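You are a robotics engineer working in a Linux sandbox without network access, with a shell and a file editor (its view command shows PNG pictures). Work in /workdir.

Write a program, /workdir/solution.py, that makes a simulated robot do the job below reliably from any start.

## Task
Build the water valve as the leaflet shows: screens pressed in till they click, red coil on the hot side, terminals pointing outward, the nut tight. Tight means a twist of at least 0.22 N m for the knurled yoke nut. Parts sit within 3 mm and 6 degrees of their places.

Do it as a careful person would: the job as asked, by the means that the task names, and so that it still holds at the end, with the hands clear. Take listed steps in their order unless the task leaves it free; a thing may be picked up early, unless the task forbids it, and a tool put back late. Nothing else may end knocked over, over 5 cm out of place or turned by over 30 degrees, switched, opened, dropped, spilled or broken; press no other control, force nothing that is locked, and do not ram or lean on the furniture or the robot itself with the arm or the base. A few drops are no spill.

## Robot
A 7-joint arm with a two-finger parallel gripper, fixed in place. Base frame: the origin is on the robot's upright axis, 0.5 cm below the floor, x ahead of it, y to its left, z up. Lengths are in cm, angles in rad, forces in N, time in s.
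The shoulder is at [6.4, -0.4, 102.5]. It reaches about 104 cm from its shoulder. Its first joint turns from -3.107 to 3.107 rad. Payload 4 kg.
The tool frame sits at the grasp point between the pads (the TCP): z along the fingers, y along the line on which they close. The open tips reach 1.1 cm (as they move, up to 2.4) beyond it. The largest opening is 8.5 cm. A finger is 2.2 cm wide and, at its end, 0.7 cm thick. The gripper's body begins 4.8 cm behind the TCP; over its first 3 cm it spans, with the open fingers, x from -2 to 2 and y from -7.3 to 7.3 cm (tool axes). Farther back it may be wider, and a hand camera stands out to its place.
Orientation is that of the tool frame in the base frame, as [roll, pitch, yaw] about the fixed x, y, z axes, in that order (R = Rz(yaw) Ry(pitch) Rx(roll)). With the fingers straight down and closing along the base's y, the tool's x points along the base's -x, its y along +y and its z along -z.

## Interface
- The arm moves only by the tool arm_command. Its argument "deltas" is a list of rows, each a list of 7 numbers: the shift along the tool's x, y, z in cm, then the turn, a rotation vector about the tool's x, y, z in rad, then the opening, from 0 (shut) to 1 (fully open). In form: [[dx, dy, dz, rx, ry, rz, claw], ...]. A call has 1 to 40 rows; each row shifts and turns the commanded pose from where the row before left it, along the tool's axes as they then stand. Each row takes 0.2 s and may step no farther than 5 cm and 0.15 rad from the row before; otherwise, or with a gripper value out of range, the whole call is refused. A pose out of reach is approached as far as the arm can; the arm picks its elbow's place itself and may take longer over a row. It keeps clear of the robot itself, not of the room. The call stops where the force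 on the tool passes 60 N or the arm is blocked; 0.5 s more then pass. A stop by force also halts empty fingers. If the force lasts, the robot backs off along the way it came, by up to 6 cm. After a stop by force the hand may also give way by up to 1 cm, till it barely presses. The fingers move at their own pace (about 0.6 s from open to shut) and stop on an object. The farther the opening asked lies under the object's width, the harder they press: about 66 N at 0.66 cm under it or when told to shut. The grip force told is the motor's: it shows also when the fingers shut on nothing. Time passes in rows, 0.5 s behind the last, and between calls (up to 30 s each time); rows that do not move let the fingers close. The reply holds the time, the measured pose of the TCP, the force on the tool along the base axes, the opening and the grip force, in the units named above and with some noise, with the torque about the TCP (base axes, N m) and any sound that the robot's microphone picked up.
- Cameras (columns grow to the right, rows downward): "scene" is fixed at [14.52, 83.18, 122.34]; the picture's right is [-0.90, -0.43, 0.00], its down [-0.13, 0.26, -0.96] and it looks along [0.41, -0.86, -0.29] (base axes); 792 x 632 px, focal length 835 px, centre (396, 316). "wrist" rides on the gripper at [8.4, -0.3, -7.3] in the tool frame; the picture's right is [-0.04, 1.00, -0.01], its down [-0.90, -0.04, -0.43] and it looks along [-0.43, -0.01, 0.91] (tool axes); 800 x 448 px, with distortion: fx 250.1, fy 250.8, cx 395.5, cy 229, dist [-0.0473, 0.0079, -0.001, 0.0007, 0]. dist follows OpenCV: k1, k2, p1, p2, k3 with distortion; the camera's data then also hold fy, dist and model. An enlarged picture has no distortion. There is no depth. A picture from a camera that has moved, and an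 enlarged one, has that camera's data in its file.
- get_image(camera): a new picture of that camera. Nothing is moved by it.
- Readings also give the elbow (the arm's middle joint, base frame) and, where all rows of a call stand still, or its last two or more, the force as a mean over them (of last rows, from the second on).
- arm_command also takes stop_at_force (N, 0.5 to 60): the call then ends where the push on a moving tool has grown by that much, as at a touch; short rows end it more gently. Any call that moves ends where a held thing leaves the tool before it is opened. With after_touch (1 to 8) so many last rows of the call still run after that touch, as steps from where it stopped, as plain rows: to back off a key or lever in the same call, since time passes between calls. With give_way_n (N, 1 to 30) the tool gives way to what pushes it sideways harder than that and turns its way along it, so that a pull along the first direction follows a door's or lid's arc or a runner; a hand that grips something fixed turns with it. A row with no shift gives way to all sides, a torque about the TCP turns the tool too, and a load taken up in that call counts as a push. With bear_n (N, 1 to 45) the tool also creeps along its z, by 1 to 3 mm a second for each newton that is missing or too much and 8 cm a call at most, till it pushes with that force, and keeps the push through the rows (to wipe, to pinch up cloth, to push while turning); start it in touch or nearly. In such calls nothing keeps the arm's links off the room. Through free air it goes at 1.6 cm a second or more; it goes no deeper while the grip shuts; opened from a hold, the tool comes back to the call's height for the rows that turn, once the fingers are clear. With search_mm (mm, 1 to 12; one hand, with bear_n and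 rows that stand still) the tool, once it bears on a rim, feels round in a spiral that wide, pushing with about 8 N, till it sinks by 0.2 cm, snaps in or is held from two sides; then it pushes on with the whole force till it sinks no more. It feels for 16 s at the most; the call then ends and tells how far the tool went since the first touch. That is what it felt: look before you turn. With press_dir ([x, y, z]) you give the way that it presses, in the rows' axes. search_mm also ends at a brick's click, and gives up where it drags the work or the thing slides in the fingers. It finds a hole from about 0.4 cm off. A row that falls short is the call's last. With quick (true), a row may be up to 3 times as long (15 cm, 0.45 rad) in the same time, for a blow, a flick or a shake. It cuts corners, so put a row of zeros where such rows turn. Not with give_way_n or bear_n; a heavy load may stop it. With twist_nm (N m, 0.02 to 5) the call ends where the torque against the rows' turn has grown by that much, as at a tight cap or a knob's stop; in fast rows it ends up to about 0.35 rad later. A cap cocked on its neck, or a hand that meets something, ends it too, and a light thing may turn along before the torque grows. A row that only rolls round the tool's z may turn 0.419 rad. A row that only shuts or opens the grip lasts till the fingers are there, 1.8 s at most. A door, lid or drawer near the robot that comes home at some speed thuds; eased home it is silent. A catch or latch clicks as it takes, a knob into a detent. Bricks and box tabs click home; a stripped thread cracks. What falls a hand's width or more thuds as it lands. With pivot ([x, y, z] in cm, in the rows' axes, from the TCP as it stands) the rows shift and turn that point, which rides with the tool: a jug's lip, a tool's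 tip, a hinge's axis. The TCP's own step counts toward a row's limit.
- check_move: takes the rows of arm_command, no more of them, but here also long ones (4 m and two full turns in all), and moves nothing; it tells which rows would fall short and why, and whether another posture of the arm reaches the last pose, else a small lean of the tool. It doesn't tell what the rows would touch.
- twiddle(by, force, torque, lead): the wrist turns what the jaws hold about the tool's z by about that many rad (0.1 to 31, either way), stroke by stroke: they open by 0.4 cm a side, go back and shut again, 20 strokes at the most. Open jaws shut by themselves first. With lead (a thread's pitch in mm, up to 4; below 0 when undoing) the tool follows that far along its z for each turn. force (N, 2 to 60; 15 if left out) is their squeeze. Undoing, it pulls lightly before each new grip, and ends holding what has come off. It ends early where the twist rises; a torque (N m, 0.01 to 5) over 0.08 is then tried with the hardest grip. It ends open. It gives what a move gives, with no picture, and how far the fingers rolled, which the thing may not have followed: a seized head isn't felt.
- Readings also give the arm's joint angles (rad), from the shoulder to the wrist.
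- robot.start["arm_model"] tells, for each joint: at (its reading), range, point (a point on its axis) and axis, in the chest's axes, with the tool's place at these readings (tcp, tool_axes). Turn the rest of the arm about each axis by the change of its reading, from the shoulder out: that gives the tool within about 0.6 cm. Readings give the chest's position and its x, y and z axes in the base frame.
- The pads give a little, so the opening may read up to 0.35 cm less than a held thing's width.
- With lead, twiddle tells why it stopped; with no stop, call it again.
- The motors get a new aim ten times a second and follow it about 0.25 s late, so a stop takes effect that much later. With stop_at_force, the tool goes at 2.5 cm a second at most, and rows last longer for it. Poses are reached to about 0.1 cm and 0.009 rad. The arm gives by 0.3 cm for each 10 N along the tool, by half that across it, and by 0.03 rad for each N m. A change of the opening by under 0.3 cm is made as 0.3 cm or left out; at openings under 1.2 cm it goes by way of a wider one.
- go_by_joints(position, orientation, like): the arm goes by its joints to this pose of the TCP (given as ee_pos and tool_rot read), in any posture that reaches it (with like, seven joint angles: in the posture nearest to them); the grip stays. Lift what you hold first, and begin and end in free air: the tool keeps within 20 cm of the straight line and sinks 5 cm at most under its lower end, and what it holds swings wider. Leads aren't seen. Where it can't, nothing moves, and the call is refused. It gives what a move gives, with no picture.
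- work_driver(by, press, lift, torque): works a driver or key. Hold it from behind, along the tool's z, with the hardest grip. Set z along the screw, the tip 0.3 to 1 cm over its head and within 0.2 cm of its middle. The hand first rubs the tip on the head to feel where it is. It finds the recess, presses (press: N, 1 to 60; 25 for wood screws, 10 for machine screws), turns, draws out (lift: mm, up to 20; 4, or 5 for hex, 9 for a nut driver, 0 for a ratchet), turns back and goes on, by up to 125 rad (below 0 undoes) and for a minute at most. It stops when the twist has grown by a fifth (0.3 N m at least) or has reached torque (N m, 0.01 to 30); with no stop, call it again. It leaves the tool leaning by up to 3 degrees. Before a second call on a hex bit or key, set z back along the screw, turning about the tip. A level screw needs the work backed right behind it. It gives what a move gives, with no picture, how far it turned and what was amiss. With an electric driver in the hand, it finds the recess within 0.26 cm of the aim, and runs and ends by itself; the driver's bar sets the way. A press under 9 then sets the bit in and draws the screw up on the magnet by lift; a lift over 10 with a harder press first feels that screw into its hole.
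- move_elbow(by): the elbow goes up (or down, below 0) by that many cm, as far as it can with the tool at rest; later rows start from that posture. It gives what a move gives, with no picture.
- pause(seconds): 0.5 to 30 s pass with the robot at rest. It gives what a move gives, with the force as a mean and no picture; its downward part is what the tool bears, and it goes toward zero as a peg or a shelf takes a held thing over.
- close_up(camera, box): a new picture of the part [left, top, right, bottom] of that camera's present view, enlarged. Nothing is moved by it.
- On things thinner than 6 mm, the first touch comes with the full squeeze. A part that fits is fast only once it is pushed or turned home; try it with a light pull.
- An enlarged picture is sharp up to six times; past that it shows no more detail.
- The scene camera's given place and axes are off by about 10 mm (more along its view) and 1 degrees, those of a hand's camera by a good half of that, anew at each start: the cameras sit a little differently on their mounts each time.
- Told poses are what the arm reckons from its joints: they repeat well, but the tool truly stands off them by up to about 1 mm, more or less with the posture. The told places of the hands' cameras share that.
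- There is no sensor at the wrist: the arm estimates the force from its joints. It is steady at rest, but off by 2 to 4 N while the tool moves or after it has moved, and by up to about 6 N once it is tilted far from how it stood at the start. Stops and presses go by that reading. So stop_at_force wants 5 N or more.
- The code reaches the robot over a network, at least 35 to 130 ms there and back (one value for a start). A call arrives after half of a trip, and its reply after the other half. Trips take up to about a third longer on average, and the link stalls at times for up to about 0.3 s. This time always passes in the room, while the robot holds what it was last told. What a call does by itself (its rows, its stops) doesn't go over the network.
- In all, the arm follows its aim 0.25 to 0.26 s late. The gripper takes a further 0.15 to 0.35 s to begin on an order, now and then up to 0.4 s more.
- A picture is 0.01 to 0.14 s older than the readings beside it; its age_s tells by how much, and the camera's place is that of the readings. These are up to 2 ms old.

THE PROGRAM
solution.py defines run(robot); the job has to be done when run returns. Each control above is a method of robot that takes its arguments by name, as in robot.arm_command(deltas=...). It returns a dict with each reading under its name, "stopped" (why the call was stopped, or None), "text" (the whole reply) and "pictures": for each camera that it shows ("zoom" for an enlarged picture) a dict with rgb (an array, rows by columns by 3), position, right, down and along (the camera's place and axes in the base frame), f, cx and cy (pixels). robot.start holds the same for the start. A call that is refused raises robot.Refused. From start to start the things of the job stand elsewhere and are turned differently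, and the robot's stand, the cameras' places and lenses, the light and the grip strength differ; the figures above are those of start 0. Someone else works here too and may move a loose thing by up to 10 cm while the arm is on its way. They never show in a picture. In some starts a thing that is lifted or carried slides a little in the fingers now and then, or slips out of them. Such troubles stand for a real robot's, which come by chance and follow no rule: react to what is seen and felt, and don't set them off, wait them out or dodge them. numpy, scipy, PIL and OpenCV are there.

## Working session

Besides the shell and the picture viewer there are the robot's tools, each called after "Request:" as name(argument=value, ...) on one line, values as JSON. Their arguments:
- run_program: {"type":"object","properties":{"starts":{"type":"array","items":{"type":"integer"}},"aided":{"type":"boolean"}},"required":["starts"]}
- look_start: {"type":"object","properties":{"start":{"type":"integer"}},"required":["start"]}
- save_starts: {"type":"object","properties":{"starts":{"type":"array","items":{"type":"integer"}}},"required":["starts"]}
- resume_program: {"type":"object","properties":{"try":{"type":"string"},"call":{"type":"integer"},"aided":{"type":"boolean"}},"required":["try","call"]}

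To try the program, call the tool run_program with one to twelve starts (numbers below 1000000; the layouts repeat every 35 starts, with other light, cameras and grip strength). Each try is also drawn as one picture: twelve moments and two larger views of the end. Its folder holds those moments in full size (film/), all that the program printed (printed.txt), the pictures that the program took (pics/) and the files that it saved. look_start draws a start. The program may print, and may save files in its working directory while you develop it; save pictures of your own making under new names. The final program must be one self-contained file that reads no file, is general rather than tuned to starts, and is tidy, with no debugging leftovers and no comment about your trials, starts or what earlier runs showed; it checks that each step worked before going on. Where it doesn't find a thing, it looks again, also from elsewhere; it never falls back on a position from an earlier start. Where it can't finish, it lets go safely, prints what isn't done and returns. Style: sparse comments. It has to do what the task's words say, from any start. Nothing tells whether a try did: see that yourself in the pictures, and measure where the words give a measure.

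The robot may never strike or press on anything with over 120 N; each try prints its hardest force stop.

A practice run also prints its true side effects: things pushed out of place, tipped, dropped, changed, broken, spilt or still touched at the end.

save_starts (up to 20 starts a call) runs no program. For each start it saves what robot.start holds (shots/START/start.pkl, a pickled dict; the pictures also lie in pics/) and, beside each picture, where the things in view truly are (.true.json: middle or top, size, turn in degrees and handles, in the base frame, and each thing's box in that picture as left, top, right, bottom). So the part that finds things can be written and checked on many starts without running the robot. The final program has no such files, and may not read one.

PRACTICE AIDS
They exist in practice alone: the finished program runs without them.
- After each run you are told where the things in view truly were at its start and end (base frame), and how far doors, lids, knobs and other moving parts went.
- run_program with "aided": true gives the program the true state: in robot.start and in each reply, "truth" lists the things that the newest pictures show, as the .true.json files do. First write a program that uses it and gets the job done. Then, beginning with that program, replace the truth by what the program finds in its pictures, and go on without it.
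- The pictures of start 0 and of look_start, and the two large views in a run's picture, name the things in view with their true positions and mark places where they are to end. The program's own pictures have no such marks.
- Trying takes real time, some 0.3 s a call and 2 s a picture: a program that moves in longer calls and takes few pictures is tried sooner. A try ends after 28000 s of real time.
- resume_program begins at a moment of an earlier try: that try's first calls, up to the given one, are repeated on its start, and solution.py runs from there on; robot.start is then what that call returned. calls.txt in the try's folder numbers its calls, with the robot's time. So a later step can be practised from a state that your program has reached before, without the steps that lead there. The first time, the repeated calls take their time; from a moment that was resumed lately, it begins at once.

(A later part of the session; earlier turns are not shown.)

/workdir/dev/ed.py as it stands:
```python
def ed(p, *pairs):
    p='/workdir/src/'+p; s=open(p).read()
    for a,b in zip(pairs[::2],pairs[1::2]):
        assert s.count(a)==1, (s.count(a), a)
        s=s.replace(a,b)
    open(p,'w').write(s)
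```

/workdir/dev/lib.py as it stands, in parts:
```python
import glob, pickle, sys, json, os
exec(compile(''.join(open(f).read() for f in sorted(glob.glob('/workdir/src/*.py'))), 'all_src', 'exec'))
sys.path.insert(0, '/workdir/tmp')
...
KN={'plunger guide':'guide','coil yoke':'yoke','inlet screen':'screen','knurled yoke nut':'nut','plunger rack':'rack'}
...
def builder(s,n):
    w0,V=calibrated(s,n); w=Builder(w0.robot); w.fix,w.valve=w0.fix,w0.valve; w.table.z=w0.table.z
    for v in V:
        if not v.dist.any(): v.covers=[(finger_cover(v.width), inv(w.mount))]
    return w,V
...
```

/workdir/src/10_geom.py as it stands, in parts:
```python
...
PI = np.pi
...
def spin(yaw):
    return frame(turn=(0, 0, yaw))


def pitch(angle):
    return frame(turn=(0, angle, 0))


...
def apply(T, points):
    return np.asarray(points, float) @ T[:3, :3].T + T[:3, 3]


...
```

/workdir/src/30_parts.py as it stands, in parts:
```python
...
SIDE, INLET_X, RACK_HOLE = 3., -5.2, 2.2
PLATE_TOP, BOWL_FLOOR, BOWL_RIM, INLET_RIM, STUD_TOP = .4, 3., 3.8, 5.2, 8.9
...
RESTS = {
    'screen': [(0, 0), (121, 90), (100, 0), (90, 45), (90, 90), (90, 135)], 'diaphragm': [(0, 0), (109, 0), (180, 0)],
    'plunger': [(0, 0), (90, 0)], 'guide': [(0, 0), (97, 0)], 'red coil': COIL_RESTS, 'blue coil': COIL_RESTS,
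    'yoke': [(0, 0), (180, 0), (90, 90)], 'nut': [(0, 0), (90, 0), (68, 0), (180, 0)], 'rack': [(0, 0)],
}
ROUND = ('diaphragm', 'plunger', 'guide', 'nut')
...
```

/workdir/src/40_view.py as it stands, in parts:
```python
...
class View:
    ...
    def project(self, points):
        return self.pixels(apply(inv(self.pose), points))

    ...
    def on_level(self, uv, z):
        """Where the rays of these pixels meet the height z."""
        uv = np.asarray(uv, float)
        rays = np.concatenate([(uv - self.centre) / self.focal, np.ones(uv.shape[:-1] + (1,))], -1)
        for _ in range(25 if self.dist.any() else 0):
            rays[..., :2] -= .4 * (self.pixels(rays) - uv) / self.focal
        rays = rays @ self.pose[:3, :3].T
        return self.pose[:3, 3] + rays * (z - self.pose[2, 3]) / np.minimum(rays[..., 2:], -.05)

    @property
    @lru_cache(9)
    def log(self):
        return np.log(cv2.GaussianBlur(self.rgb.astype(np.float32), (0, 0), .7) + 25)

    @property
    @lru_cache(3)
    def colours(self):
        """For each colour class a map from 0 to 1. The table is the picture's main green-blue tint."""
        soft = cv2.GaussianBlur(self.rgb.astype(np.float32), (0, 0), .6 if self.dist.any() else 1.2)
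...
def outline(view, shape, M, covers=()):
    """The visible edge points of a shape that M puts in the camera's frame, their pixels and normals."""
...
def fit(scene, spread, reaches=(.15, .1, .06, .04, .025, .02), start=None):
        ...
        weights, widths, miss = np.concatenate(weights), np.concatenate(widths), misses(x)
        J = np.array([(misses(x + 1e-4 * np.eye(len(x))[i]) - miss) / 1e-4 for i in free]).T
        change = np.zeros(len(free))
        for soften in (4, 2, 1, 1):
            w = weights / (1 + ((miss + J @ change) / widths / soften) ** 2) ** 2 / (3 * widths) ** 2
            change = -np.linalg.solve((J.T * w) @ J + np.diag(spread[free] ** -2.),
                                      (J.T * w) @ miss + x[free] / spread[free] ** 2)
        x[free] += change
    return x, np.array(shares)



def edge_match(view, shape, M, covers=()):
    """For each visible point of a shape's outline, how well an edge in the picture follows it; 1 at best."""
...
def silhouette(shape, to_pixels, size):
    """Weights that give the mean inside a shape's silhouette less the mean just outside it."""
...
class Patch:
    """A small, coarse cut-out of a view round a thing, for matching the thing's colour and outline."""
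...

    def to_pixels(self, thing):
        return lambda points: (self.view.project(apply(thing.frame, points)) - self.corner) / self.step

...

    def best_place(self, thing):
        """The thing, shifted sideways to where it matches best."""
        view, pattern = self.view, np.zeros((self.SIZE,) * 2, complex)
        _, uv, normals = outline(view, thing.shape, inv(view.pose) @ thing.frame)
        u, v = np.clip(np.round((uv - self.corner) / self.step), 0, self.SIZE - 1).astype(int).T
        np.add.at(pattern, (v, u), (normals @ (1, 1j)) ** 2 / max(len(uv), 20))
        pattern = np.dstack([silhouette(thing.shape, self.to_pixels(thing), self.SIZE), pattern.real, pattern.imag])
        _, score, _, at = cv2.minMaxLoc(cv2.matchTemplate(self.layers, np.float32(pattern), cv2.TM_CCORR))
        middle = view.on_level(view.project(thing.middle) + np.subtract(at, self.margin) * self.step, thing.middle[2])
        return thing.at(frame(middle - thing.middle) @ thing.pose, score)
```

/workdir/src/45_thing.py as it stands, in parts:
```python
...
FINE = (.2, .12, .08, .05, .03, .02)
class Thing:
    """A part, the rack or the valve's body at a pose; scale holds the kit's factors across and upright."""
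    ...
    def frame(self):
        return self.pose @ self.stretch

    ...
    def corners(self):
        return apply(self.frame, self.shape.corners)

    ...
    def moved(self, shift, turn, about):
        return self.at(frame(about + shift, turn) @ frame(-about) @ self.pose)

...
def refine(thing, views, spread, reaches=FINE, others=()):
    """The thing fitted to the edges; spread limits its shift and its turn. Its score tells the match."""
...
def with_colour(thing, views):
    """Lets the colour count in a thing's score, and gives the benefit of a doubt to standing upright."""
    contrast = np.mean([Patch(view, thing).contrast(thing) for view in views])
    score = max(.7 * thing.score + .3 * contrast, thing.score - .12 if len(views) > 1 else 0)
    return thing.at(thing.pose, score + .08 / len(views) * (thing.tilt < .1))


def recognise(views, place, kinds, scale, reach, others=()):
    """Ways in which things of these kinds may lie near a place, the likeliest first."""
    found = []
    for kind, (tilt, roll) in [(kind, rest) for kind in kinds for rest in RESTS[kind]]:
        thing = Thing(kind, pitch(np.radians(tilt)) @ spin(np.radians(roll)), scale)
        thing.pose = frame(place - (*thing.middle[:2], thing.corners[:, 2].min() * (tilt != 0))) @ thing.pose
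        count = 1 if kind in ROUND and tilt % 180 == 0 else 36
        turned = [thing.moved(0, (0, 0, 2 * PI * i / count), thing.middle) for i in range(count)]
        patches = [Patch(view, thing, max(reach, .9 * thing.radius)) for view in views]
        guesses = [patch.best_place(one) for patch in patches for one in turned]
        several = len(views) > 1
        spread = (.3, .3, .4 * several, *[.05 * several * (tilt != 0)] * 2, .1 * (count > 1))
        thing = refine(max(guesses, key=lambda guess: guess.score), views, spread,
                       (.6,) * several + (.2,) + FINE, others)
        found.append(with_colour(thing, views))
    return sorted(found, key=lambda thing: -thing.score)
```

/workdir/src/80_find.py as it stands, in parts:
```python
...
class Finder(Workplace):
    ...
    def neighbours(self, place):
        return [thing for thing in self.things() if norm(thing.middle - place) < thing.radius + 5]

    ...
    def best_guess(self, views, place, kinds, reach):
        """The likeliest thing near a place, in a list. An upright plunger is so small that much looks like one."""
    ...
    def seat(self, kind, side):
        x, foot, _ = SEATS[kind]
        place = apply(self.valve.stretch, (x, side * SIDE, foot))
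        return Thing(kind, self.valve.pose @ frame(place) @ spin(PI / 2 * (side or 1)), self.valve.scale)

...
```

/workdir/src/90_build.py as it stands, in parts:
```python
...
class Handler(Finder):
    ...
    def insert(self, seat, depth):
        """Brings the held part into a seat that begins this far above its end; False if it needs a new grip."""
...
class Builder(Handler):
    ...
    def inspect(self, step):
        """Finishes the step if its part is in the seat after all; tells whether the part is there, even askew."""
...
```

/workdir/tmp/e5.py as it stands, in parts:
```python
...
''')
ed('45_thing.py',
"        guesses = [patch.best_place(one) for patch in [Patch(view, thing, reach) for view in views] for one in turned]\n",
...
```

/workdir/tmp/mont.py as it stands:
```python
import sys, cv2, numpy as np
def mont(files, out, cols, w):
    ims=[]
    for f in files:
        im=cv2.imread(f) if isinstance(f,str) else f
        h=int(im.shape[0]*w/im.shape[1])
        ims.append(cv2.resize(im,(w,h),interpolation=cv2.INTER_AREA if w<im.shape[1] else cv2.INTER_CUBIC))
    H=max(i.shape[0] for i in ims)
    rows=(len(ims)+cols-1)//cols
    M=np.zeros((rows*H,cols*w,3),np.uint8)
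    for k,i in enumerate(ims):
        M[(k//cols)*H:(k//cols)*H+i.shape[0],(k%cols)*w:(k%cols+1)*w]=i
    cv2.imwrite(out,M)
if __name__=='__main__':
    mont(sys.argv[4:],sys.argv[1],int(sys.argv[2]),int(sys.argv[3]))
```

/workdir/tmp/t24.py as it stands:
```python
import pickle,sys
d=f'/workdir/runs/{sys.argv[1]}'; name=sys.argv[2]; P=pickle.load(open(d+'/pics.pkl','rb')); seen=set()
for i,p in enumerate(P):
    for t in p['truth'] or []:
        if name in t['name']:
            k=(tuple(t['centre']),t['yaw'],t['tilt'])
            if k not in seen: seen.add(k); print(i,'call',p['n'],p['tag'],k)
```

View /workdir/tmp/o.png

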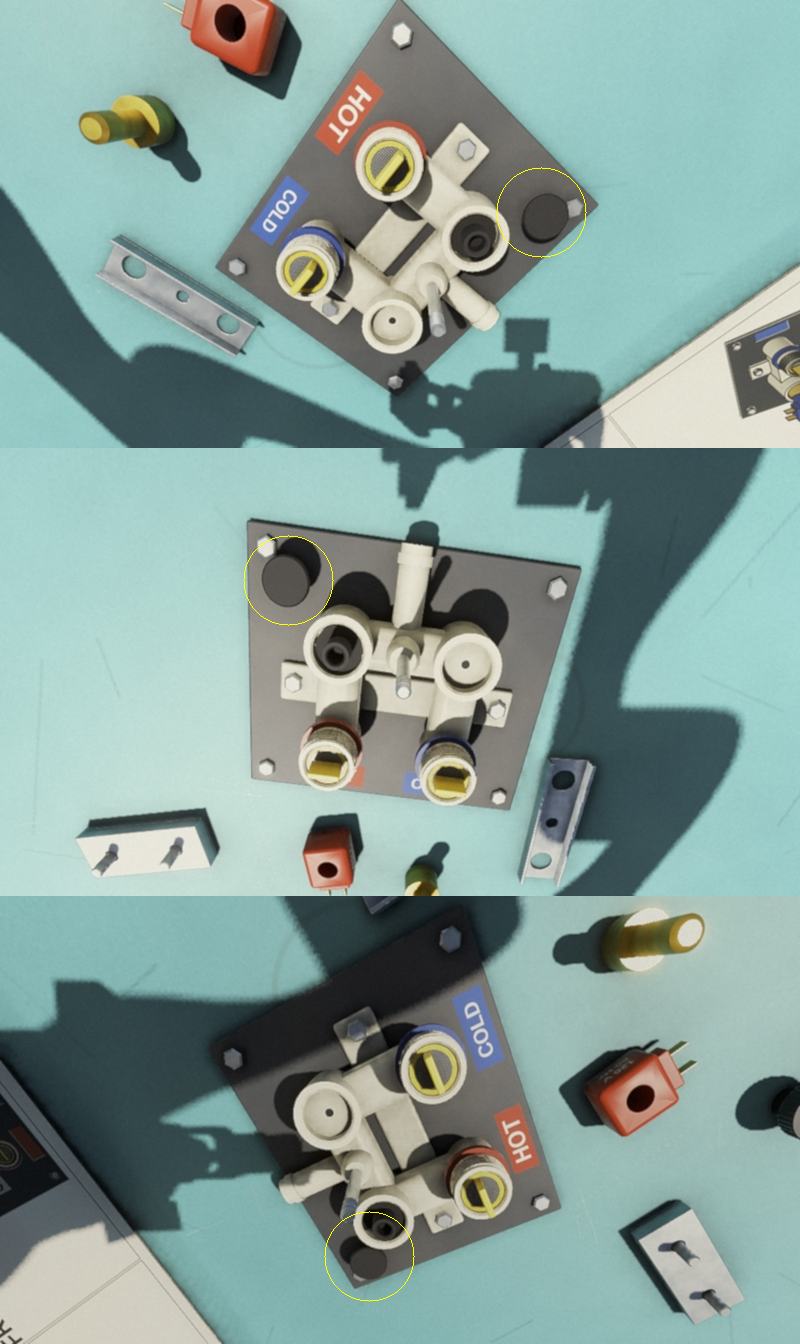

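```bash
cd /workdir && python3 tmp/t24.py 017_start25 "plunger" | grep -v "^0 call"; sed -n 360,640p runs/017_start25/log.txt | grep -v "^# " | grep -v "^guess.*\[[a-z0-9]*:0\.[0-3]" | cut -c1-250 | head -50; cat src/20_shape.py
```

```text
1 call 5  ((66.2, 16.3, 79.0), -130.0, 0)
93 call 281 plunger ((64.6, 13.2, 81.2), -111.0, 0)
127 call 355 plunger ((63.9, 1.7, 86.6), 94.0, 0)
128 call 365 plunger ((64.0, 1.7, 83.6), 95.0, 0)
grasp plunger 0.73 0.74 81.4
well held? -0.15 -0.15
MISHAP INJECTED plunger 4 14 [ 0.492 14.925 12.96 ]
MISHAP the plunger slipped out of the fingers
===== ('plunger', 1) the plunger slipped out of the fingers
===== ('plunger', 1) None
guess [68.01 18.8  78.17] [rack0:1.02@[66.2 16.4 78.9], plunger0:0.27@[67.6 20.4 79.6], plunger90:0.44@[68.6 19.9 78.5]]
close rack0:1.02@[66.2 16.4 78.9] -> [rack0:0.90@[66.1 16.4 78.9]] rack0:0.90@[66.1 16.4 78.8]
in rack plunger0:0.12@[64.5 14.5 80. ]
in rack plunger0:0.77@[67.7 18.3 80. ]
guess [80.81 12.8  78.17] [plunger90:0.46@[82.  12.8 78.5], plunger0:0.22@[80.9 12.8 79.6]]
guess [ 76.41 -34.4   78.17] [plunger90:0.46@[ 78.  -35.1  78.5], plunger0:0.15@[ 76.7 -34.8  79.6]]
guess [55.517 -8.288 78.583] [plunger90:0.51@[55.1 -4.9 78.5], plunger0:0.25@[55.2 -4.8 80.2]]
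guess [55.547 -1.605 78.583] [plunger90:0.51@[55.1 -4.9 78.5], plunger0:-0.13@[57.8  1.3 80. ]]
guess [61.116 -1.63  78.583] [plunger90:0.58@[59.4 -4.9 79. ], plunger0:0.00@[63.7 -2.9 79.8]]
guess [67.212 -8.34  78.583] [plunger90:0.49@[68.6 -9.1 78.4], plunger0:-0.09@[ 67.6 -10.2  79.8]]
guess [67.243 -1.657 78.583] [plunger90:0.48@[68.7 -4.  78.4], plunger0:0.05@[68.5 -1.8 79.7]]
guess [67.273  5.026 78.583] [plunger91:0.50@[67.7  6.9 78.3], plunger0:-0.08@[67.4  6.8 80.1]]
guess [38.41 19.2  78.17] [plunger90:0.45@[39.3 19.4 78.5], plunger0:0.12@[39.2 18.6 79.6]]
guess [ 49.61 -15.6   78.17] [plunger90:0.57@[ 47.7 -18.9  78.5], plunger0:0.06@[ 47.6 -18.7  79.6]]
guess [ 51.61 -12.4   78.17] [plunger90:0.60@[ 52.2 -11.1  78.5], plunger0:0.33@[ 51.  -11.2  79.6]]
SURVEY [blue coil0:0.87@[73.9 -8.6 79.5], red coil0:0.91@[52.9 13.2 79.5], yoke0:0.96@[ 49.9 -15.1  78.7], nut0:0.90@[38.3 19.4 79.4], guide0:0.98@[59.4 26.9 80.9], guide0:0.98@[44.6 26.3 80.9], rack0:0.90@[66.1 16.4 78.9], plunger0:0.77@[67.7 18.3 8
grip plunger0:0.77@[67.7 18.3 80. ] cost 0.0 0.0 w 0.7351500892751804 z [ 0.  0. -1.] x [0.959 0.284 0.   ]
close plunger0:0.77@[67.7 18.3 80. ] -> [plunger0:0.75@[67.7 18.3 80. ]] plunger1:0.78@[67.7 18.3 80. ]
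grip plunger0:0.75@[67.7 18.3 80. ] cost 0.0 0.0 w 0.7351500892751804 z [ 0.  0. -1.] x [0.959 0.284 0.   ]
grasp plunger 0.73 0.74 81.3
well held? -0.15 -0.15
in hand 0.71 [-0.075 -0.008 -0.071] [ 0.003  0.006 -0.   ]
SLID? 0.75 [-0.075 -0.008 -0.071] [ 0.003  0.006 -0.   ]
well held? -0.14 -0.15
lowered 0 [0.026 0.049 0.775] [-0.6 -0.5  2. ]
lowered 1 [0.016 0.019 0.005] [-1.3 -0.4  4.5]
seated? ('plunger', 1) 0.81 [ 0.036  0.07  -0.009]
===== ('plunger', -1) None
grip plunger90:0.60@[ 52.2 -11.1  78.5] cost 11.2 7.77 w 0.7351500892751804 z [ 0.025 -0.153 -0.988] x [-0.858  0.504 -0.1  ]
close plunger90:0.60@[ 52.2 -11.1  78.5] -> [plunger90:0.46@[ 52.2 -11.2  78.5], plunger90:0.50@[ 52.  -11.1  78.5], plunger0:0.29@[ 52.7 -12.3  79.2]] plunger89:0.45@[ 52.  -11.1  78.5]
MISHAP the plunger is not where it was
===== ('plunger', -1) the plunger is not where it was
===== ('plunger', -1) None
guess [68.01 18.4  78.17] [rack0:1.02@[66.2 16.4 78.9], plunger0:0.27@[67.7 20.4 79.6], plunger90:0.45@[68.6 19.9 78.5]]
close rack0:1.02@[66.2 16.4 78.9] -> [rack0:0.93@[66.1 16.4 78.8]] rack0:0.93@[66.1 16.4 78.8]
in rack plunger0:0.13@[64.5 14.5 80. ]
in rack plunger0:0.13@[67.7 18.3 80. ]
guess [80.81 12.8  78.17] [plunger90:0.46@[82.  12.8 78.5], plunger0:0.21@[80.8 12.8 79.6]]
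guess [ 76.81 -34.4   78.17] [plunger90:0.46@[ 78.  -35.1  78.5], plunger0:0.17@[ 76.8 -34.8  79.6]]
guess [55.517 -8.288 78.583] [plunger90:0.52@[55.1 -4.9 78.5], plunger0:0.04@[55.2 -6.1 79.9]]
guess [55.547 -1.605 78.583] [plunger90:0.52@[55.1 -4.9 78.5], plunger0:-0.10@[57.7 -4.5 80. ]]
guess [61.116 -1.63  78.583] [plunger90:0.60@[59.4 -4.9 79. ], plunger0:-0.21@[59.2 -4.9 80. ]]
guess [61.147  5.053 78.583] [plunger0:-0.20@[58.2  2.8 80. ], plunger90:0.01@[57.7  3.  79. ]]
guess [67.212 -8.34  78.583] [plunger90:0.48@[68.6 -9.1 78.4], plunger0:-0.11@[ 67.7 -10.2  79.7]]

# ---------------------------------------------------------------- shapes

class Shape:
    """Upright cylinders and boxes, with the edges that a camera can see on them."""

    def __init__(self, colour=None, step=.12):
        self.colour, self.step = colour, step
        self.cylinders, self.boxes, self.hulls = [], [], []
        self.points, self.tangents = np.zeros((0, 3)), np.zeros((0, 3))

    def _edge(self, points, tangents):
        self.points = np.r_[self.points, points]
        self.tangents = np.r_[self.tangents, np.broadcast_to(tangents, points.shape)]
        return self

    def _along(self, a, b):
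        a, b = np.array(a, float), np.array(b, float)
        n = max(1, round(norm(b - a) / self.step))
        return a + np.outer((np.arange(n) + .5) / n, b - a)

    def line(self, *corners):
        for a, b in zip(corners, corners[1:]):
            self._edge(self._along(a, b), unit(np.subtract(b, a)))
        return self

    def ring(self, radius, z, x=0., y=0.):
        points = circle(radius, z, x, y, max(20, round(2 * PI * radius / self.step)))
        return self._edge(points, np.cross(UP, points - (x, y, z)) / radius)

    def cylinder(self, radius, z0, z1, x=0., y=0., rims=(0, 1), bore=0.):
        self.cylinders.append((radius, z0, z1, np.array([x, y]), bore))
        self.hulls.append(np.r_[circle(radius, z0, x, y), circle(radius, z1, x, y)])
        for i in rims:
            self.ring(radius, (z0, z1)[i], x, y)
        return self

    def box(self, xs, ys, zs, edges=True):
        corners = np.array(list(itertools.product(xs, ys, zs)), float)
        self.boxes.append((corners.min(0), corners.max(0)))
        self.hulls.append(corners)
        for a, b in itertools.combinations(corners, 2):
            if edges and np.count_nonzero(a != b) == 1:
                self.line(a, b)
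        return self

    def hides(self, points, eye, slack=0.012):
        ray = eye - points
        ray[np.abs(ray) < 1e-9] = 1e-9
        hidden = np.zeros(len(points), bool)
        for low, high in self.boxes:
            a, b = (low + slack - points) / ray, (high - slack - points) / ray
            hidden |= np.maximum(np.minimum(a, b).max(1), 0) < np.maximum(a, b).min(1)
        flat = (ray[:, :2] ** 2).sum(1)
        for radius, z0, z1, centre, bore in self.cylinders:
            off = points[:, :2] - centre
            mid = -(off * ray[:, :2]).sum(1) / flat
            outer, inner = (np.sqrt(np.maximum(mid ** 2 - ((off ** 2).sum(1) - r ** 2) / flat, 0))
                            for r in (radius - slack, bore + slack))
            a, b = (z0 + slack - points[:, 2]) / ray[:, 2], (z1 - slack - points[:, 2]) / ray[:, 2]
            enter = np.maximum(np.maximum(mid - outer, np.minimum(a, b)), 0)
            leave = np.minimum(mid + outer, np.maximum(a, b))
            hidden |= (enter < leave) & ((enter < mid - inner) | (leave > mid + inner))
        return hidden

    def edges(self, eye):
        points, tangents = [self.points], [self.tangents]
        for radius, z0, z1, centre, _ in self.cylinders:
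            off = eye[:2] - centre
            if norm(off) > 1.5 * radius:
                for a in bearing(off) + np.arccos(radius / norm(off)) * np.array([-1, 1]):
                    x, y = centre + radius * np.array([np.cos(a), np.sin(a)])
                    points.append(self._along((x, y, z0), (x, y, z1)))
                    tangents.append(np.broadcast_to(UP, points[-1].shape))
        points, tangents = np.concatenate(points), np.concatenate(tangents)
        seen = ~self.hides(points, eye)
        return points[seen], tangents[seen]

    def distance(self, points):
        gaps = [np.maximum(low - points, points - high) for low, high in self.boxes]
        gaps += [np.stack([norm(points[..., :2] - centre, axis=-1) - radius,
                           np.maximum(z0 - points[..., 2], points[..., 2] - z1)], -1)
                 for radius, z0, z1, centre, _ in self.cylinders]
        return np.min([norm(np.maximum(gap, 0), axis=-1) + np.minimum(gap.max(-1), 0) for gap in gaps], 0)

    @cached_property
    def corners(self):
        return np.concatenate(self.hulls)

    @cached_property
    def centre(self):
        return (self.corners.min(0) + self.corners.max(0)) / 2 * UP

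    @cached_property
    def radius(self):
        return norm(self.corners - self.centre, axis=1).max()
```

```bash
cd /workdir && cp -r src tmp/src_017 && python3 - <<'E'
import sys; sys.path.insert(0,'dev')
from ed import ed
import inspect; print(inspect.getsource(ed))
E
cat tmp/t28.py; grep -n "PIC\|in rack" runs/017_start25/log.txt | awk -F: '$1>370 && $1<430' | cut -c1-100 | tail -12
```

```text
def ed(p, *pairs):
    p='/workdir/src/'+p; s=open(p).read()
    for a,b in zip(pairs[::2],pairs[1::2]):
        assert s.count(a)==1, (s.count(a), a)
        s=s.replace(a,b)
    open(p,'w').write(s)

exec(open('/workdir/dev/lib.py').read())
import time
cv2.setNumThreads(1)
n,s=sys.argv[1].split('_start'); s=int(s)
w,V=builder(s,n[-3:])
Z=[v for v in V[44:] if v.tag=='' and not v.dist.any() and v.pose[2,3]>w.table.z+35]
T={}
for v in V[:44]:
    for t in v.truth or []: T.setdefault((t['name'],round(t['centre'][0]/2),round(t['centre'][1]/2)),t)
out=[]; t0=time.process_time()
for t in T.values():
    k=KN.get(t['name'],t['name'])
    if k not in RESTS or k=='plunger': continue
    p=np.r_[t['centre'][:2],w.table.z]
    c=[v for v in Z if v.inside(v.project(p+circle(5,0,n=8))).all()]
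    if not c: continue
    f=recognise(c[:1],p,[q for q in RESTS if SHAPES[q].colour in ('grey','black',SHAPES[k].colour)],w.valve.scale,2,[w.valve])
    r=[x for x in f if x.kind==k][0]; b=[x for x in f if x.kind!=k][0]
    if r.score-b.score<.17 or r.score<.76: out.append(f'{short(r)}/{short(b)}')
print(s,round(time.process_time()-t0),*out)
401:# 305 PIC 105 close_up plunger
404:# 307 PIC 106 close_up plunger
406:# 309 PIC 107 close_up plunger
408:in rack plunger0:0.12@[64.5 14.5 80. ]
409:in rack plunger0:0.77@[67.7 18.3 80. ]
411:# 311 PIC 108 close_up plunger
414:# 313 PIC 109 close_up plunger
416:# 314 PIC 110 close_up plunger
419:# 316 PIC 111 close_up plunger
422:# 318 PIC 112 close_up plunger
425:# 320 PIC 113 close_up plunger
428:# 322 PIC 114 close_up plunger
```

```bash
cd /workdir && python3 - <<'E'
import sys; sys.path.insert(0,'dev')
from ed import ed
ed('40_view.py',
'''    return x, np.array(shares)



def edge_match''','''    return x, np.array(shares)


def edge_match''',
'''    def to_pixels(self, thing):
''','''    def blank_out(self, others, floor):
        """Wipes out those pieces of known things that stand higher than the floor."""
        known = np.zeros(self.layers.shape[:2], np.uint8)
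        for other in others:
            for hull in other.shape.hulls:
                if apply(other.frame, hull)[:, 2].max() > floor + .5:
                    cv2.fillConvexPoly(known, cv2.convexHull(np.int32(self.to_pixels(other)(hull) + self.margin + .5)), 1)
        if not known.all():
            self.layers[known > 0] = np.median(self.layers[known == 0, 0]), 0, 0
        return self

    def to_pixels(self, thing):
''')
ed('45_thing.py',
"patches = [Patch(view, thing, max(reach, .9 * thing.radius)) for view in views]",
"patches = [Patch(view, thing, max(reach, .9 * thing.radius)).blank_out(others, place[2]) for view in views]")
E
cat > tmp/t30.py <<'E'
exec(open('/workdir/dev/lib.py').read())
import time
w,V=builder(31,'017')
for st in (('screen',1),('screen',-1),('diaphragm',1)): w.fitted[st]=w.seat(*st)
views=[V[i] for i in (96,97,98)]
places = [(x, y, PLATE_TOP) for x in (-7.5, -2.5, 3) for y in (-6, 0, 6)]
places += [(-2.6, y, z) for y in (-SIDE, SIDE) for z in (2.4, 4.5, 7.5)]
t=time.time()
for p in apply(w.valve.frame,places): print('   ->',w.best_guess(views,p,['diaphragm'],3.5))
print(time.time()-t)
w,V=builder(25,'017')
views=[V[106],V[107]]
rack=recognise(views,np.array([66.1,16.4,w.table.z]),['rack'],w.valve.scale,2)[0]; print(rack); w.loose=[rack]
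p=refine(Thing('plunger', frame(apply(rack.frame, (RACK_HOLE, 0, .4))), rack.scale),views,(.05,.05,.05,0,0,0),others=[rack]);q=refine(Thing('plunger', frame(apply(rack.frame, (-RACK_HOLE, 0, .4))), rack.scale),views,(.05,.05,.05,0,0,0),others=[rack])
w.loose.append(max(p,q,key=lambda t:t.score)); print(w.loose)
print(w.best_guess(views,apply(rack.frame,(0,0,1.4)),['plunger'],4))
cv2.imwrite('tmp/o.png',np.vstack([v.rgb[:,:,::-1] for v in views]))
E
python3 tmp/t30.py
```

```text
guess [54.453 -5.835 84.566] [diaphragm109:0.29@[54.5 -6.8 85.4], diaphragm0:0.28@[53.9 -6.8 85.2], diaphragm180:0.16@[54.1 -5.2 85.3]]
   -> [diaphragm109:0.29@[54.5 -6.8 85.4]]
guess [55.199  0.805 84.566] [diaphragm0:0.41@[55.2  4.5 85.3], diaphragm109:0.16@[54.4  1.1 85.9], diaphragm180:0.12@[54.9  1.3 85.5]]
   -> [diaphragm0:0.41@[55.2  4.5 85.3]]
guess [55.945  7.446 84.566] [diaphragm0:0.32@[55.5  8.5 85.1], diaphragm110:0.20@[56.3  8.2 85.2], diaphragm179:0.18@[55.7  6.7 85.5]]
   -> [diaphragm0:0.32@[55.5  8.5 85.1]]
guess [59.987 -6.457 84.566] [diaphragm0:0.37@[ 55.9 -10.4  85.4], diaphragm108:0.29@[ 56.1 -10.6  85.2], diaphragm180:0.27@[ 56.1 -10.9  85.3]]
   -> [diaphragm0:0.37@[ 55.9 -10.4  85.4]]
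guess [60.733  0.184 84.566] [diaphragm0:0.37@[59.2  2.7 85.4], diaphragm109:0.23@[59.2  1.6 85.6], diaphragm180:0.18@[60.3  2.3 85.4]]
   -> [diaphragm109:0.23@[59.2  1.6 85.6]]
guess [61.479  6.825 84.566] [diaphragm180:0.74@[66.8  6.  85.5], diaphragm0:0.34@[67.   6.  86.5], diaphragm109:0.15@[60.3  7.7 85.4]]
   -> [diaphragm180:0.74@[66.8  6.  85.5]]
guess [66.075 -7.14  84.566] [diaphragm0:0.45@[66.6 -8.1 85. ], diaphragm109:0.33@[66.3 -7.6 85.6], diaphragm180:0.31@[67.1 -2.8 85.5]]
   -> [diaphragm0:0.45@[66.6 -8.1 85. ]]
guess [66.82  -0.499 84.566] [diaphragm109:0.33@[67.3 -2.1 85.4], diaphragm179:0.28@[66.9 -2.6 85.4], diaphragm0:0.23@[67.1 -2.4 85.7]]
   -> [diaphragm109:0.33@[67.3 -2.1 85.4]]
guess [67.566  6.141 84.566] [diaphragm110:0.47@[67.8  6.6 85.6], diaphragm180:0.37@[67.6  5.4 85.2], diaphragm0:0.22@[67.4  6.6 85.6]]
   -> [diaphragm110:0.47@[67.8  6.6 85.6]]
guess [60.25  -3.124 86.759] [diaphragm0:0.41@[58.7 -3.2 87.8], diaphragm180:0.30@[58.9 -4.5 87.7], diaphragm109:0.19@[56.2 -5.9 87.7]]
   -> [diaphragm180:0.30@[58.9 -4.5 87.7]]
guess [60.25  -3.124 89.061] [diaphragm0:0.22@[64.8 -5.1 90. ], diaphragm109:0.17@[64.8 -4.3 90. ], diaphragm180:0.11@[64.6 -4.8 89.9]]
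   -> [diaphragm0:0.22@[64.8 -5.1 90. ]]
guess [60.25  -3.124 92.35 ] [diaphragm179:0.30@[60.1 -2.2 93.2], diaphragm109:0.30@[64.1 -3.4 93.1], diaphragm0:0.13@[63.4 -3.4 93.4]]
   -> [diaphragm179:0.30@[60.1 -2.2 93.2]]
guess [60.995  3.517 86.759] [diaphragm0:0.34@[63.7  0.1 87.8], diaphragm109:0.13@[64.4  6.  87.7], diaphragm180:0.10@[60.   1.6 87.7]]
   -> [diaphragm0:0.34@[63.7  0.1 87.8]]
guess [60.995  3.517 89.061] [diaphragm0:0.71@[63.9  3.2 88.9], diaphragm109:0.31@[63.5  2.8 89.9], diaphragm180:0.26@[64.2  3.  89.9]]
   -> [diaphragm109:0.31@[63.5  2.8 89.9]]
guess [60.995  3.517 92.35 ] [diaphragm0:0.28@[62.7  4.1 93.2], diaphragm109:0.23@[64.3  2.6 93.3], diaphragm180:0.18@[62.6  4.  93. ]]
   -> [diaphragm0:0.28@[62.7  4.1 93.2]]
8.833230972290039
rack0:0.90@[66.1 16.4 78.8]
[rack0:0.90@[66.1 16.4 78.8], plunger0:0.77@[67.7 18.3 80. ]]
guess [66.098 16.399 79.572] [plunger90:0.41@[69.1 17.8 79.6], plunger0:-0.10@[60.8 14.1 81. ]]
[plunger0:-0.10@[60.8 14.1 81. ]]
```

View /workdir/tmp/o.png

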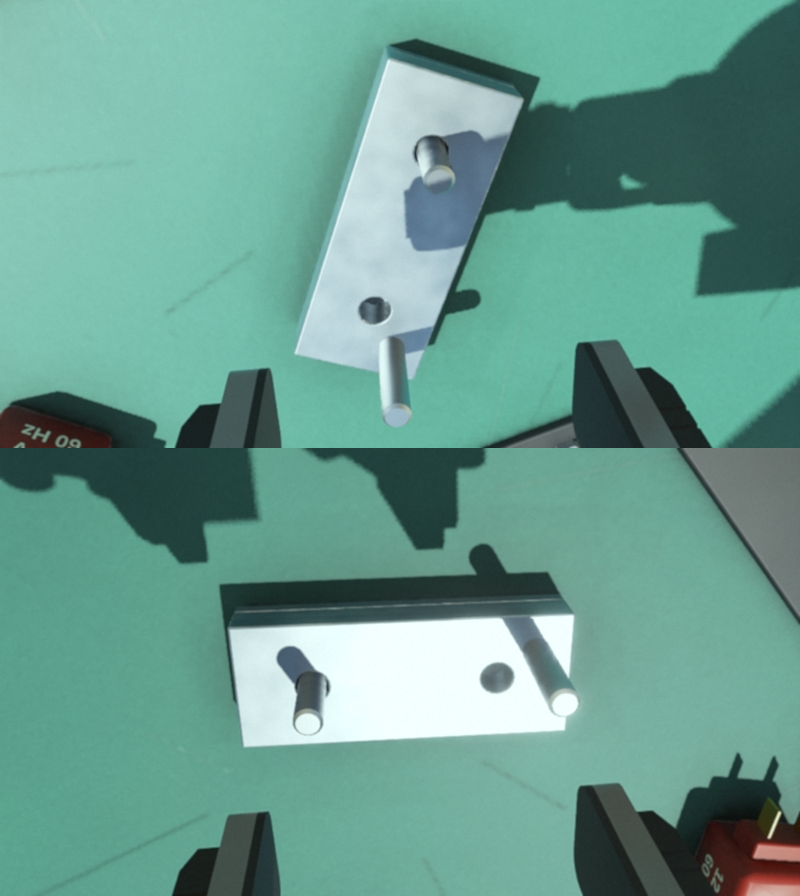

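```bash
cd /workdir && grep -n "on_level" src/*.py; python3 - <<'E'
import sys; sys.path.insert(0,'dev')
from ed import ed
ed('40_view.py',
'''    def best_place(self, thing):
        """The thing, shifted sideways to where it matches best."""
''','''    def matches(self, thing, shifts):
        """How well the thing matches when it is moved by each of these shifts."""
''',
'''        _, score, _, at = cv2.minMaxLoc(cv2.matchTemplate(self.layers, np.float32(pattern), cv2.TM_CCORR))
        middle = view.on_level(view.project(thing.middle) + np.subtract(at, self.margin) * self.step, thing.middle[2])
        return thing.at(frame(middle - thing.middle) @ thing.pose, score)
''','''        at = (view.project(thing.middle + shifts) - view.project(thing.middle)) / self.step + self.margin
        return cv2.remap(cv2.matchTemplate(self.layers, np.float32(pattern), cv2.TM_CCORR), np.float32(at), None, cv2.INTER_LINEAR)
''')
ed('45_thing.py',
'''        patches = [Patch(view, thing, max(reach, .9 * thing.radius)).blank_out(others, place[2]) for view in views]
        guesses = [patch.best_place(one) for patch in patches for one in turned]
        several = len(views) > 1
''','''        far, several = max(reach, .9 * thing.radius), len(views) > 1
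        line = np.arange(-far, far, thing.radius / 20)
        shifts = np.stack(np.meshgrid(line, line, (0, .2, -.2, .4, -.4) if several else 0), -1).reshape(len(line), -1, 3)
        scores = sum(Patch(view, thing, far).blank_out(others, place[2]).matches(turned, shifts) for view in views)
        turn, *at = np.unravel_index(scores.argmax(), scores.shape)
''',
'''        thing = refine(max(guesses, key=lambda guess: guess.score), views, spread,
                       (.6,) * several + (.2,) + FINE, others)
''','''        thing = refine(thing.at(frame(shifts[tuple(at)]) @ turned[turn].pose), views, spread, (.2,) + FINE, others)
''')
s=open('src/40_view.py').read()
a=s.index('    def matches(self')
s=s[:a]+'''    def pattern(self, thing):
        grain = np.zeros((self.SIZE,) * 2, complex)
        _, uv, normals = outline(self.view, thing.shape, inv(self.view.pose) @ thing.frame)
        u, v = np.clip(np.round((uv - self.corner) / self.step), 0, self.SIZE - 1).astype(int).T
        np.add.at(grain, (v, u), (normals @ (1, 1j)) ** 2 / max(len(uv), 20))
        return np.float32(np.dstack([silhouette(thing.shape, self.to_pixels(thing), self.SIZE), grain.real, grain.imag]))

    def matches(self, turned, shifts):
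        """How well each turn of the thing matches at each of these shifts."""
        at = np.float32((self.view.project(turned[0].middle + shifts) - self.corner) / self.step + self.margin - self.SIZE // 2)
        return np.array([cv2.remap(cv2.matchTemplate(self.layers, self.pattern(thing), cv2.TM_CCORR), at, None, cv2.INTER_LINEAR)
                         for thing in turned])
'''
open('src/40_view.py','w').write(s)
E
sed -i 's/^print(w.best_guess(views,apply(rack.frame,(0,0,1.4)).*/for x in (-2.7,0,2.7): print(w.best_guess(views,apply(rack.frame,(x,0,1.4)),["plunger"],1.7))/' tmp/t30.py; python3 tmp/t30.py | grep -v "^   ->"; cat tmp/t11.py
```

```text
src/40_view.py:35:    def on_level(self, uv, z):
src/40_view.py:238:        middle = view.on_level(view.project(thing.middle) + np.subtract(at, self.margin) * self.step, thing.middle[2])
guess [54.453 -5.835 84.566] [diaphragm0:0.52@[53.9 -6.7 84.7], diaphragm109:0.28@[54.5 -6.6 85.8], diaphragm180:0.17@[53.6 -7.1 85.1]]
guess [55.199  0.805 84.566] [diaphragm0:0.18@[54.8  1.  85.3], diaphragm109:0.16@[54.4  1.1 85.9], diaphragm180:0.16@[54.8  0.4 85.1]]
guess [55.945  7.446 84.566] [diaphragm0:0.53@[55.5  8.6 84.4], diaphragm109:0.25@[56.3  8.6 84.9], diaphragm179:0.19@[55.7  6.7 85.5]]
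guess [59.987 -6.457 84.566] [diaphragm109:0.27@[59.5 -7.7 84.9], diaphragm180:0.20@[59.9 -7.6 84.9], diaphragm0:0.17@[62.1 -7.8 85. ]]
guess [60.733  0.184 84.566] [diaphragm108:0.30@[60.3  1.4 85. ], diaphragm180:0.27@[60.5  2.5 84.8], diaphragm0:0.14@[60.4  2.6 85.6]]
guess [61.479  6.825 84.566] [diaphragm0:0.36@[61.2  6.1 85.2], diaphragm109:0.31@[62.   6.2 85. ], diaphragm180:0.18@[61.6  7.9 84.9]]
guess [66.075 -7.14  84.566] [diaphragm0:0.49@[66.6 -8.1 84.7], diaphragm109:0.31@[66.7 -8.5 85.1], diaphragm180:0.28@[66.6 -8.4 85.2]]
guess [66.82  -0.499 84.566] [diaphragm109:0.33@[67.4 -2.  85.1], diaphragm180:0.31@[67.1 -2.8 85.3], diaphragm0:0.23@[67.2 -2.4 85. ]]
guess [67.566  6.141 84.566] [diaphragm180:0.75@[66.8  6.  85.6], diaphragm109:0.42@[67.9  6.9 85.6], diaphragm0:0.34@[67.6  5.7 85.3]]
guess [60.25  -3.124 86.759] [diaphragm180:0.48@[58.6 -2.8 87.5], diaphragm0:0.30@[58.8 -3.4 87.8], diaphragm110:0.19@[61.3 -6.  87.9]]
guess [60.25  -3.124 89.061] [diaphragm0:0.35@[63.1 -3.4 89. ], diaphragm109:0.25@[59.3 -4.9 89.5], diaphragm179:0.21@[59.  -4.4 89.4]]
guess [60.25  -3.124 92.35 ] [diaphragm179:0.38@[59.9 -2.2 92.7], diaphragm108:0.24@[63.7 -3.4 93.7], diaphragm0:0.21@[58.9 -4.5 93.6]]
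guess [60.995  3.517 86.759] [diaphragm180:0.31@[59.9  3.  87.1], diaphragm0:0.28@[59.6  3.  87.7], diaphragm109:0.20@[61.2  6.3 87.9]]
guess [60.995  3.517 89.061] [diaphragm0:0.72@[63.9  3.2 88.9], diaphragm109:0.35@[63.8  3.1 89.6], diaphragm180:0.29@[64.2  3.  89.7]]
guess [60.995  3.517 92.35 ] [diaphragm0:0.33@[64.5  2.6 93.2], diaphragm179:0.33@[59.8  3.2 92.7], diaphragm109:0.27@[64.3  2.9 92.8]]
8.288028001785278
rack0:0.90@[66.1 16.4 78.8]
[rack0:0.90@[66.1 16.4 78.8], plunger0:0.77@[67.7 18.3 80. ]]
guess [64.147 14.11  79.572] [plunger0:0.51@[64.5 13.3 81. ], plunger90:0.44@[63.1 15.1 79.4]]
[plunger0:0.51@[64.5 13.3 81. ]]
guess [66.098 16.399 79.572] [plunger90:0.24@[67.8 16.3 79.6], plunger0:0.01@[67.7 17.4 81.3]]
[plunger0:0.01@[67.7 17.4 81.3]]
guess [68.048 18.687 79.572] [plunger89:0.45@[69.2 17.8 79.5], plunger0:0.04@[68.5 18.5 81.2]]
[plunger0:0.04@[68.5 18.5 81.2]]
exec(open('/workdir/dev/lib.py').read())
import time
for s in (2,12,27):
    w,V=calibrated(s)
    for name in dict.fromkeys(v.tag for v in V if hasattr(v,'aim')):
        VV=[v for v in V if v.tag==name]; t=VV[0].aim; k=KN.get(name,name)
        if k=='plunger': t={'centre':np.mean([u['centre'] for u in truth(s) if u['name']=='plunger'],0)}; k='rack'
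        col=SHAPES[k].colour; kinds=[q for q in RESTS if SHAPES[q].colour==col or {col,SHAPES[q].colour}=={'grey','black'}]
        P=np.array([t['centre'][0]+.4,t['centre'][1]-.3,w.table.z]); t0=time.time()
        F=recognise(VV[:2],P,kinds,w.valve.scale,2.)
        print(s,k,round(time.time()-t0,1),np.round(F[0].pose[2,3]-w.table.z,2),*map(short,F[:4]))
        for v in VV: [v.__dict__.pop(a,0) for a in ('grain','log','colours')]
```

```bash
cd /workdir && python3 - <<'E'
import sys; sys.path.insert(0,'dev')
from ed import ed
s=open('src/40_view.py').read()
a=s.index('    def on_level'); b=s.index('    @property\n    @lru_cache(9)')
open('src/40_view.py','w').write(s[:a]+s[b:])
l=open('dev/lib.py').read().replace("glob.glob('/workdir/src/*.py')","glob.glob(os.environ.get('SRC','/workdir/src')+'/*.py')")
open('dev/lib.py','w').write(l)
E
cat > tmp/t31.py <<'E'
exec(open('/workdir/dev/lib.py').read())
import re,time
cv2.setNumThreads(1); log=lambda *a:0
rng=np.random.default_rng(0); N=0; bad=0; t0=time.process_time(); S=[]
for run in sys.argv[1:]:
    n,s=run.split('_start'); n=n[-3:]; w,V=builder(int(s),n); P=[]
    for line in open(run+'/log.txt'):
        m=re.match(r'# \d+ PIC (\d+)',line)
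        if m: P.append(int(m[1]))
        m=re.match(r'close ([a-z ]+)(\d+):[-.\d]+@\[(.*?)\]',line)
        if m:
            k=m[1]; p=np.array(m[3].split(),float); views=[V[i] for i in P[-2:]]
            T=[t for t in views[1].truth or [] if KN.get(t['name'],t['name'])==k and norm(np.array(t['centre'])-p)<2]
            e=rng.normal(size=3)*(.5,.5,.2)
            if not T or k=='plunger' and T[0]['tilt']<10: continue
            t=T[0]
            if t['tilt']<5 and rng.random()<.6: continue
            pl=np.r_[t['centre'][:2],t['foot_top_z'][0]]+e
            f=recognise(views,pl,[k],w.valve.scale,2,w.neighbours(pl))[0]
            err=norm(f.middle-t['centre']); N+=1; S.append(f.score)
            if err>(1.1 if 'coil' in k else .45) or abs(np.degrees(f.tilt)-t['tilt'])>14: bad+=1; print(run[-11:],P[-1],f,t['centre'],t['tilt'],round(e[2],2))
print(N,bad,np.mean(S),time.process_time()-t0)
E
(SRC=/workdir/tmp/src_017 python3 tmp/t31.py runs/017_start* runs/016_start* > tmp/a.txt 2>&1 &  python3 tmp/t31.py runs/017_start* runs/016_start* > tmp/b.txt 2>&1; wait); cat tmp/a.txt; echo; cat tmp/b.txt
```

```text
017_start37 99 screen91:0.51@[52.9 10.3 75.3] [52.9, 10.4, 75.9] 115 -0.3
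016_start11 71 diaphragm0:0.52@[70.9  3.7 78.4] [70.4, 3.8, 78.4] 21 0.16
016_start12 143 guide97:0.50@[64.1 10.4 69.3] [64.7, 10.3, 70.4] 117 -0.04
016_start13 67 screen121:0.52@[66.3  1.5 78.5] [66.5, 0.7, 79.3] 22 -0.07
016_start18 70 diaphragm180:0.48@[66.4 11.6 69.8] [66.2, 11.5, 70.1] 34 0.21
016_start22 125 diaphragm113:0.52@[62.8 29.4 82.6] [63.0, 29.7, 82.9] 111 0.09
016_start23 98 diaphragm110:0.63@[31.8 33.5 70.8] [31.9, 33.7, 71.2] 110 -0.36
150 7 0.8184871202853761 215.34680936100003

017_start35 83 diaphragm180:0.90@[73.7 27.1 82.8] [73.8, 27.0, 83.9] 0 -0.11
017_start35 221 guide98:0.41@[49.2 14.1 83. ] [49.3, 14.3, 84.1] 98 -0.78
017_start37 97 screen90:0.53@[52.9 10.1 75.3] [52.9, 10.3, 76.0] 109 0.09
017_start37 99 screen90:0.53@[52.9 10.4 75.5] [52.9, 10.4, 75.9] 115 -0.3
017_start37 101 screen91:0.48@[52.8 10.4 75.5] [52.9, 10.4, 75.9] 116 -0.25
017_start37 103 screen91:0.49@[52.9 10.4 75.6] [52.9, 10.4, 75.9] 116 -0.21
017_start37 107 screen91:0.51@[52.9 10.4 75.5] [52.9, 10.4, 75.9] 116 -0.05
017_start37 111 screen91:0.48@[52.9 10.3 75.5] [52.9, 10.4, 75.9] 116 -0.27
016_start10 164 guide97:0.50@[56.7 10.9 82.2] [56.6, 11.2, 82.9] 99 -0.38
016_start11 71 diaphragm0:0.26@[68.3  2.3 78.9] [70.4, 3.8, 78.4] 21 0.16
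016_start12 143 guide0:0.31@[64.9  9.2 70.4] [64.7, 10.3, 70.4] 117 -0.04
016_start13 67 screen92:0.30@[67.2  1.  78.9] [66.5, 0.7, 79.3] 22 -0.07
016_start18 70 diaphragm111:0.46@[65.1  8.8 69.9] [66.2, 11.5, 70.1] 34 0.21
016_start22 125 diaphragm113:0.51@[62.8 29.4 82.6] [63.0, 29.7, 82.9] 111 0.09
150 14 0.8058255480507535 164.99035367500002
```

```bash
cd /workdir && python3 - <<'E'
s=open('src/45_thing.py').read()
a=s.index('def recognise')
s=s[:a]+'''def rough_poses(thing, views, count, reach, others):
    """Where one of so many turns of a thing matches best: in any one view, and in all with the others wiped out."""
    turned = [thing.moved(0, (0, 0, 2 * PI * i / count), thing.middle) for i in range(count)]
    line = np.arange(-reach, reach, thing.radius / 22)
    shifts = np.concatenate(np.meshgrid(line, line, 0), -1)
    patches = [Patch(view, thing, reach) for view in views]
    alone = np.max([patch.matches(turned, shifts) for patch in patches], 0)
    together = sum(patch.wipe_out(others, thing.corners[:, 2].min()).matches(turned, shifts) for patch in patches)
    return [thing.at(frame(shifts[i, j]) @ turned[k].pose)
            for k, i, j in {np.unravel_index(scores.argmax(), scores.shape) for scores in (alone, together)}]


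def recognise(views, place, kinds, scale, reach, others=()):
    """Ways in which things of these kinds may lie near a place, the likeliest first."""
    found, several = [], len(views) > 1
    for kind, (tilt, roll) in [(kind, rest) for kind in kinds for rest in RESTS[kind]]:
        thing = Thing(kind, pitch(np.radians(tilt)) @ spin(np.radians(roll)), scale)
        thing.pose = frame(place - (*thing.middle[:2], thing.corners[:, 2].min() * (tilt != 0))) @ thing.pose
        count = 1 if kind in ROUND and tilt % 180 == 0 else 36
        spread = (.3, .3, .4 * several, *[.05 * several * (tilt != 0)] * 2, .1 * (count > 1))
        found += [with_colour(refine(rough, views, spread, (.6,) * several + (.2,) + FINE, others), views)
                  for rough in rough_poses(thing, views, count, max(reach, .9 * thing.radius), others)]
    return sorted(found, key=lambda thing: -thing.score)
'''
open('src/45_thing.py','w').write(s)
E
sed -i 's/def blank_out/def wipe_out/' src/40_view.py
(python3 tmp/t30.py | grep -v "^   ->" | cut -c1-110 > tmp/a2.txt &  python3 tmp/t31.py runs/017_start* runs/016_start* > tmp/b.txt 2>&1; wait); cat tmp/a2.txt; echo; cat tmp/b.txt
```

```text
guess [54.453 -5.835 84.566] [diaphragm0:0.50@[53.9 -6.7 84.7], diaphragm109:0.29@[54.5 -6.8 85.4], diaphragm0
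guess [55.199  0.805 84.566] [diaphragm0:0.25@[57.3 -2.4 85.7], diaphragm0:0.19@[54.8  0.9 85.7], diaphragm109
guess [55.945  7.446 84.566] [diaphragm0:0.38@[55.4  4.2 85.5], diaphragm0:0.32@[55.5  8.5 85.1], diaphragm109
guess [59.987 -6.457 84.566] [diaphragm108:0.29@[59.4 -7.6 85.2], diaphragm180:0.17@[59.9 -7.5 85.2], diaphrag
guess [60.733  0.184 84.566] [diaphragm110:0.22@[59.2  1.6 85.6], diaphragm180:0.21@[60.3  2.3 85.4], diaphrag
guess [61.479  6.825 84.566] [diaphragm0:0.34@[61.2  6.1 85.3], diaphragm109:0.31@[62.   6.1 85.1], diaphragm1
guess [66.075 -7.14  84.566] [diaphragm0:0.45@[66.6 -8.1 85. ], diaphragm0:0.44@[66.6 -8.1 85. ], diaphragm109
guess [66.82  -0.499 84.566] [diaphragm109:0.33@[67.3 -2.1 85.4], diaphragm180:0.32@[67.1 -2.8 85.5], diaphrag
guess [67.566  6.141 84.566] [diaphragm180:0.75@[66.8  6.  85.5], diaphragm109:0.41@[67.9  6.9 85.6], diaphrag
guess [60.25  -3.124 86.759] [diaphragm180:0.61@[58.5 -2.7 87.7], diaphragm0:0.41@[58.7 -3.2 87.8], diaphragm1
guess [60.25  -3.124 89.061] [diaphragm108:0.24@[59.2 -4.8 90.1], diaphragm109:0.20@[57.  -4.6 90.1], diaphrag
guess [60.25  -3.124 92.35 ] [diaphragm179:0.42@[59.4 -2.3 93.2], diaphragm179:0.30@[60.1 -2.2 93.2], diaphrag
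guess [60.995  3.517 86.759] [diaphragm180:0.86@[63.8  3.2 87.5], diaphragm0:0.61@[64.1  3.  87.6], diaphragm1
guess [60.995  3.517 89.061] [diaphragm0:0.72@[63.9  3.2 88.9], diaphragm0:0.71@[63.9  3.2 88.9], diaphragm108
guess [60.995  3.517 92.35 ] [diaphragm0:0.34@[64.5  2.6 93.2], diaphragm110:0.30@[64.2  2.8 93.2], diaphragm0
21.48290514945984
rack0:0.90@[66.1 16.4 78.8]
[rack0:0.90@[66.1 16.4 78.8], plunger0:0.77@[67.7 18.3 80. ]]
guess [64.147 14.11  79.572] [plunger0:0.50@[64.5 13.3 81. ], plunger91:0.40@[63.2 13.6 79.6], plunger90:0.30@
[plunger0:0.50@[64.5 13.3 81. ]]
guess [66.098 16.399 79.572] [plunger90:0.30@[66.4 14.6 79.6], plunger90:0.23@[68.  16.4 79.6], plunger0:-0.07
[plunger0:-0.07@[64.6 14.8 80.9]]
guess [68.048 18.688 79.572] [plunger91:0.38@[68.5 19.7 79.6], plunger90:0.36@[69.  19.3 79.6], plunger0:0.04@
[plunger0:0.04@[68.5 18.5 81.2]]

017_start37 97 screen90:0.53@[52.9 10.1 75.4] [52.9, 10.3, 76.0] 109 0.09
017_start37 99 screen91:0.51@[52.9 10.3 75.3] [52.9, 10.4, 75.9] 115 -0.3
017_start37 111 screen92:0.46@[52.9 10.3 75.4] [52.9, 10.4, 75.9] 116 -0.27
016_start11 71 diaphragm180:0.51@[70.5  4.1 78.4] [70.4, 3.8, 78.4] 21 0.16
016_start12 143 guide95:0.50@[64.1 10.4 69.4] [64.7, 10.3, 70.4] 117 -0.04
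016_start13 67 screen121:0.51@[66.3  1.5 78.5] [66.5, 0.7, 79.3] 22 -0.07
016_start18 70 diaphragm180:0.47@[66.4 11.6 69.8] [66.2, 11.5, 70.1] 34 0.21
016_start22 125 diaphragm113:0.52@[62.8 29.4 82.6] [63.0, 29.7, 82.9] 111 0.09
016_start23 98 diaphragm110:0.64@[31.8 33.5 70.8] [31.9, 33.7, 71.2] 110 -0.36
150 9 0.8201041158488679 316.499555908
```

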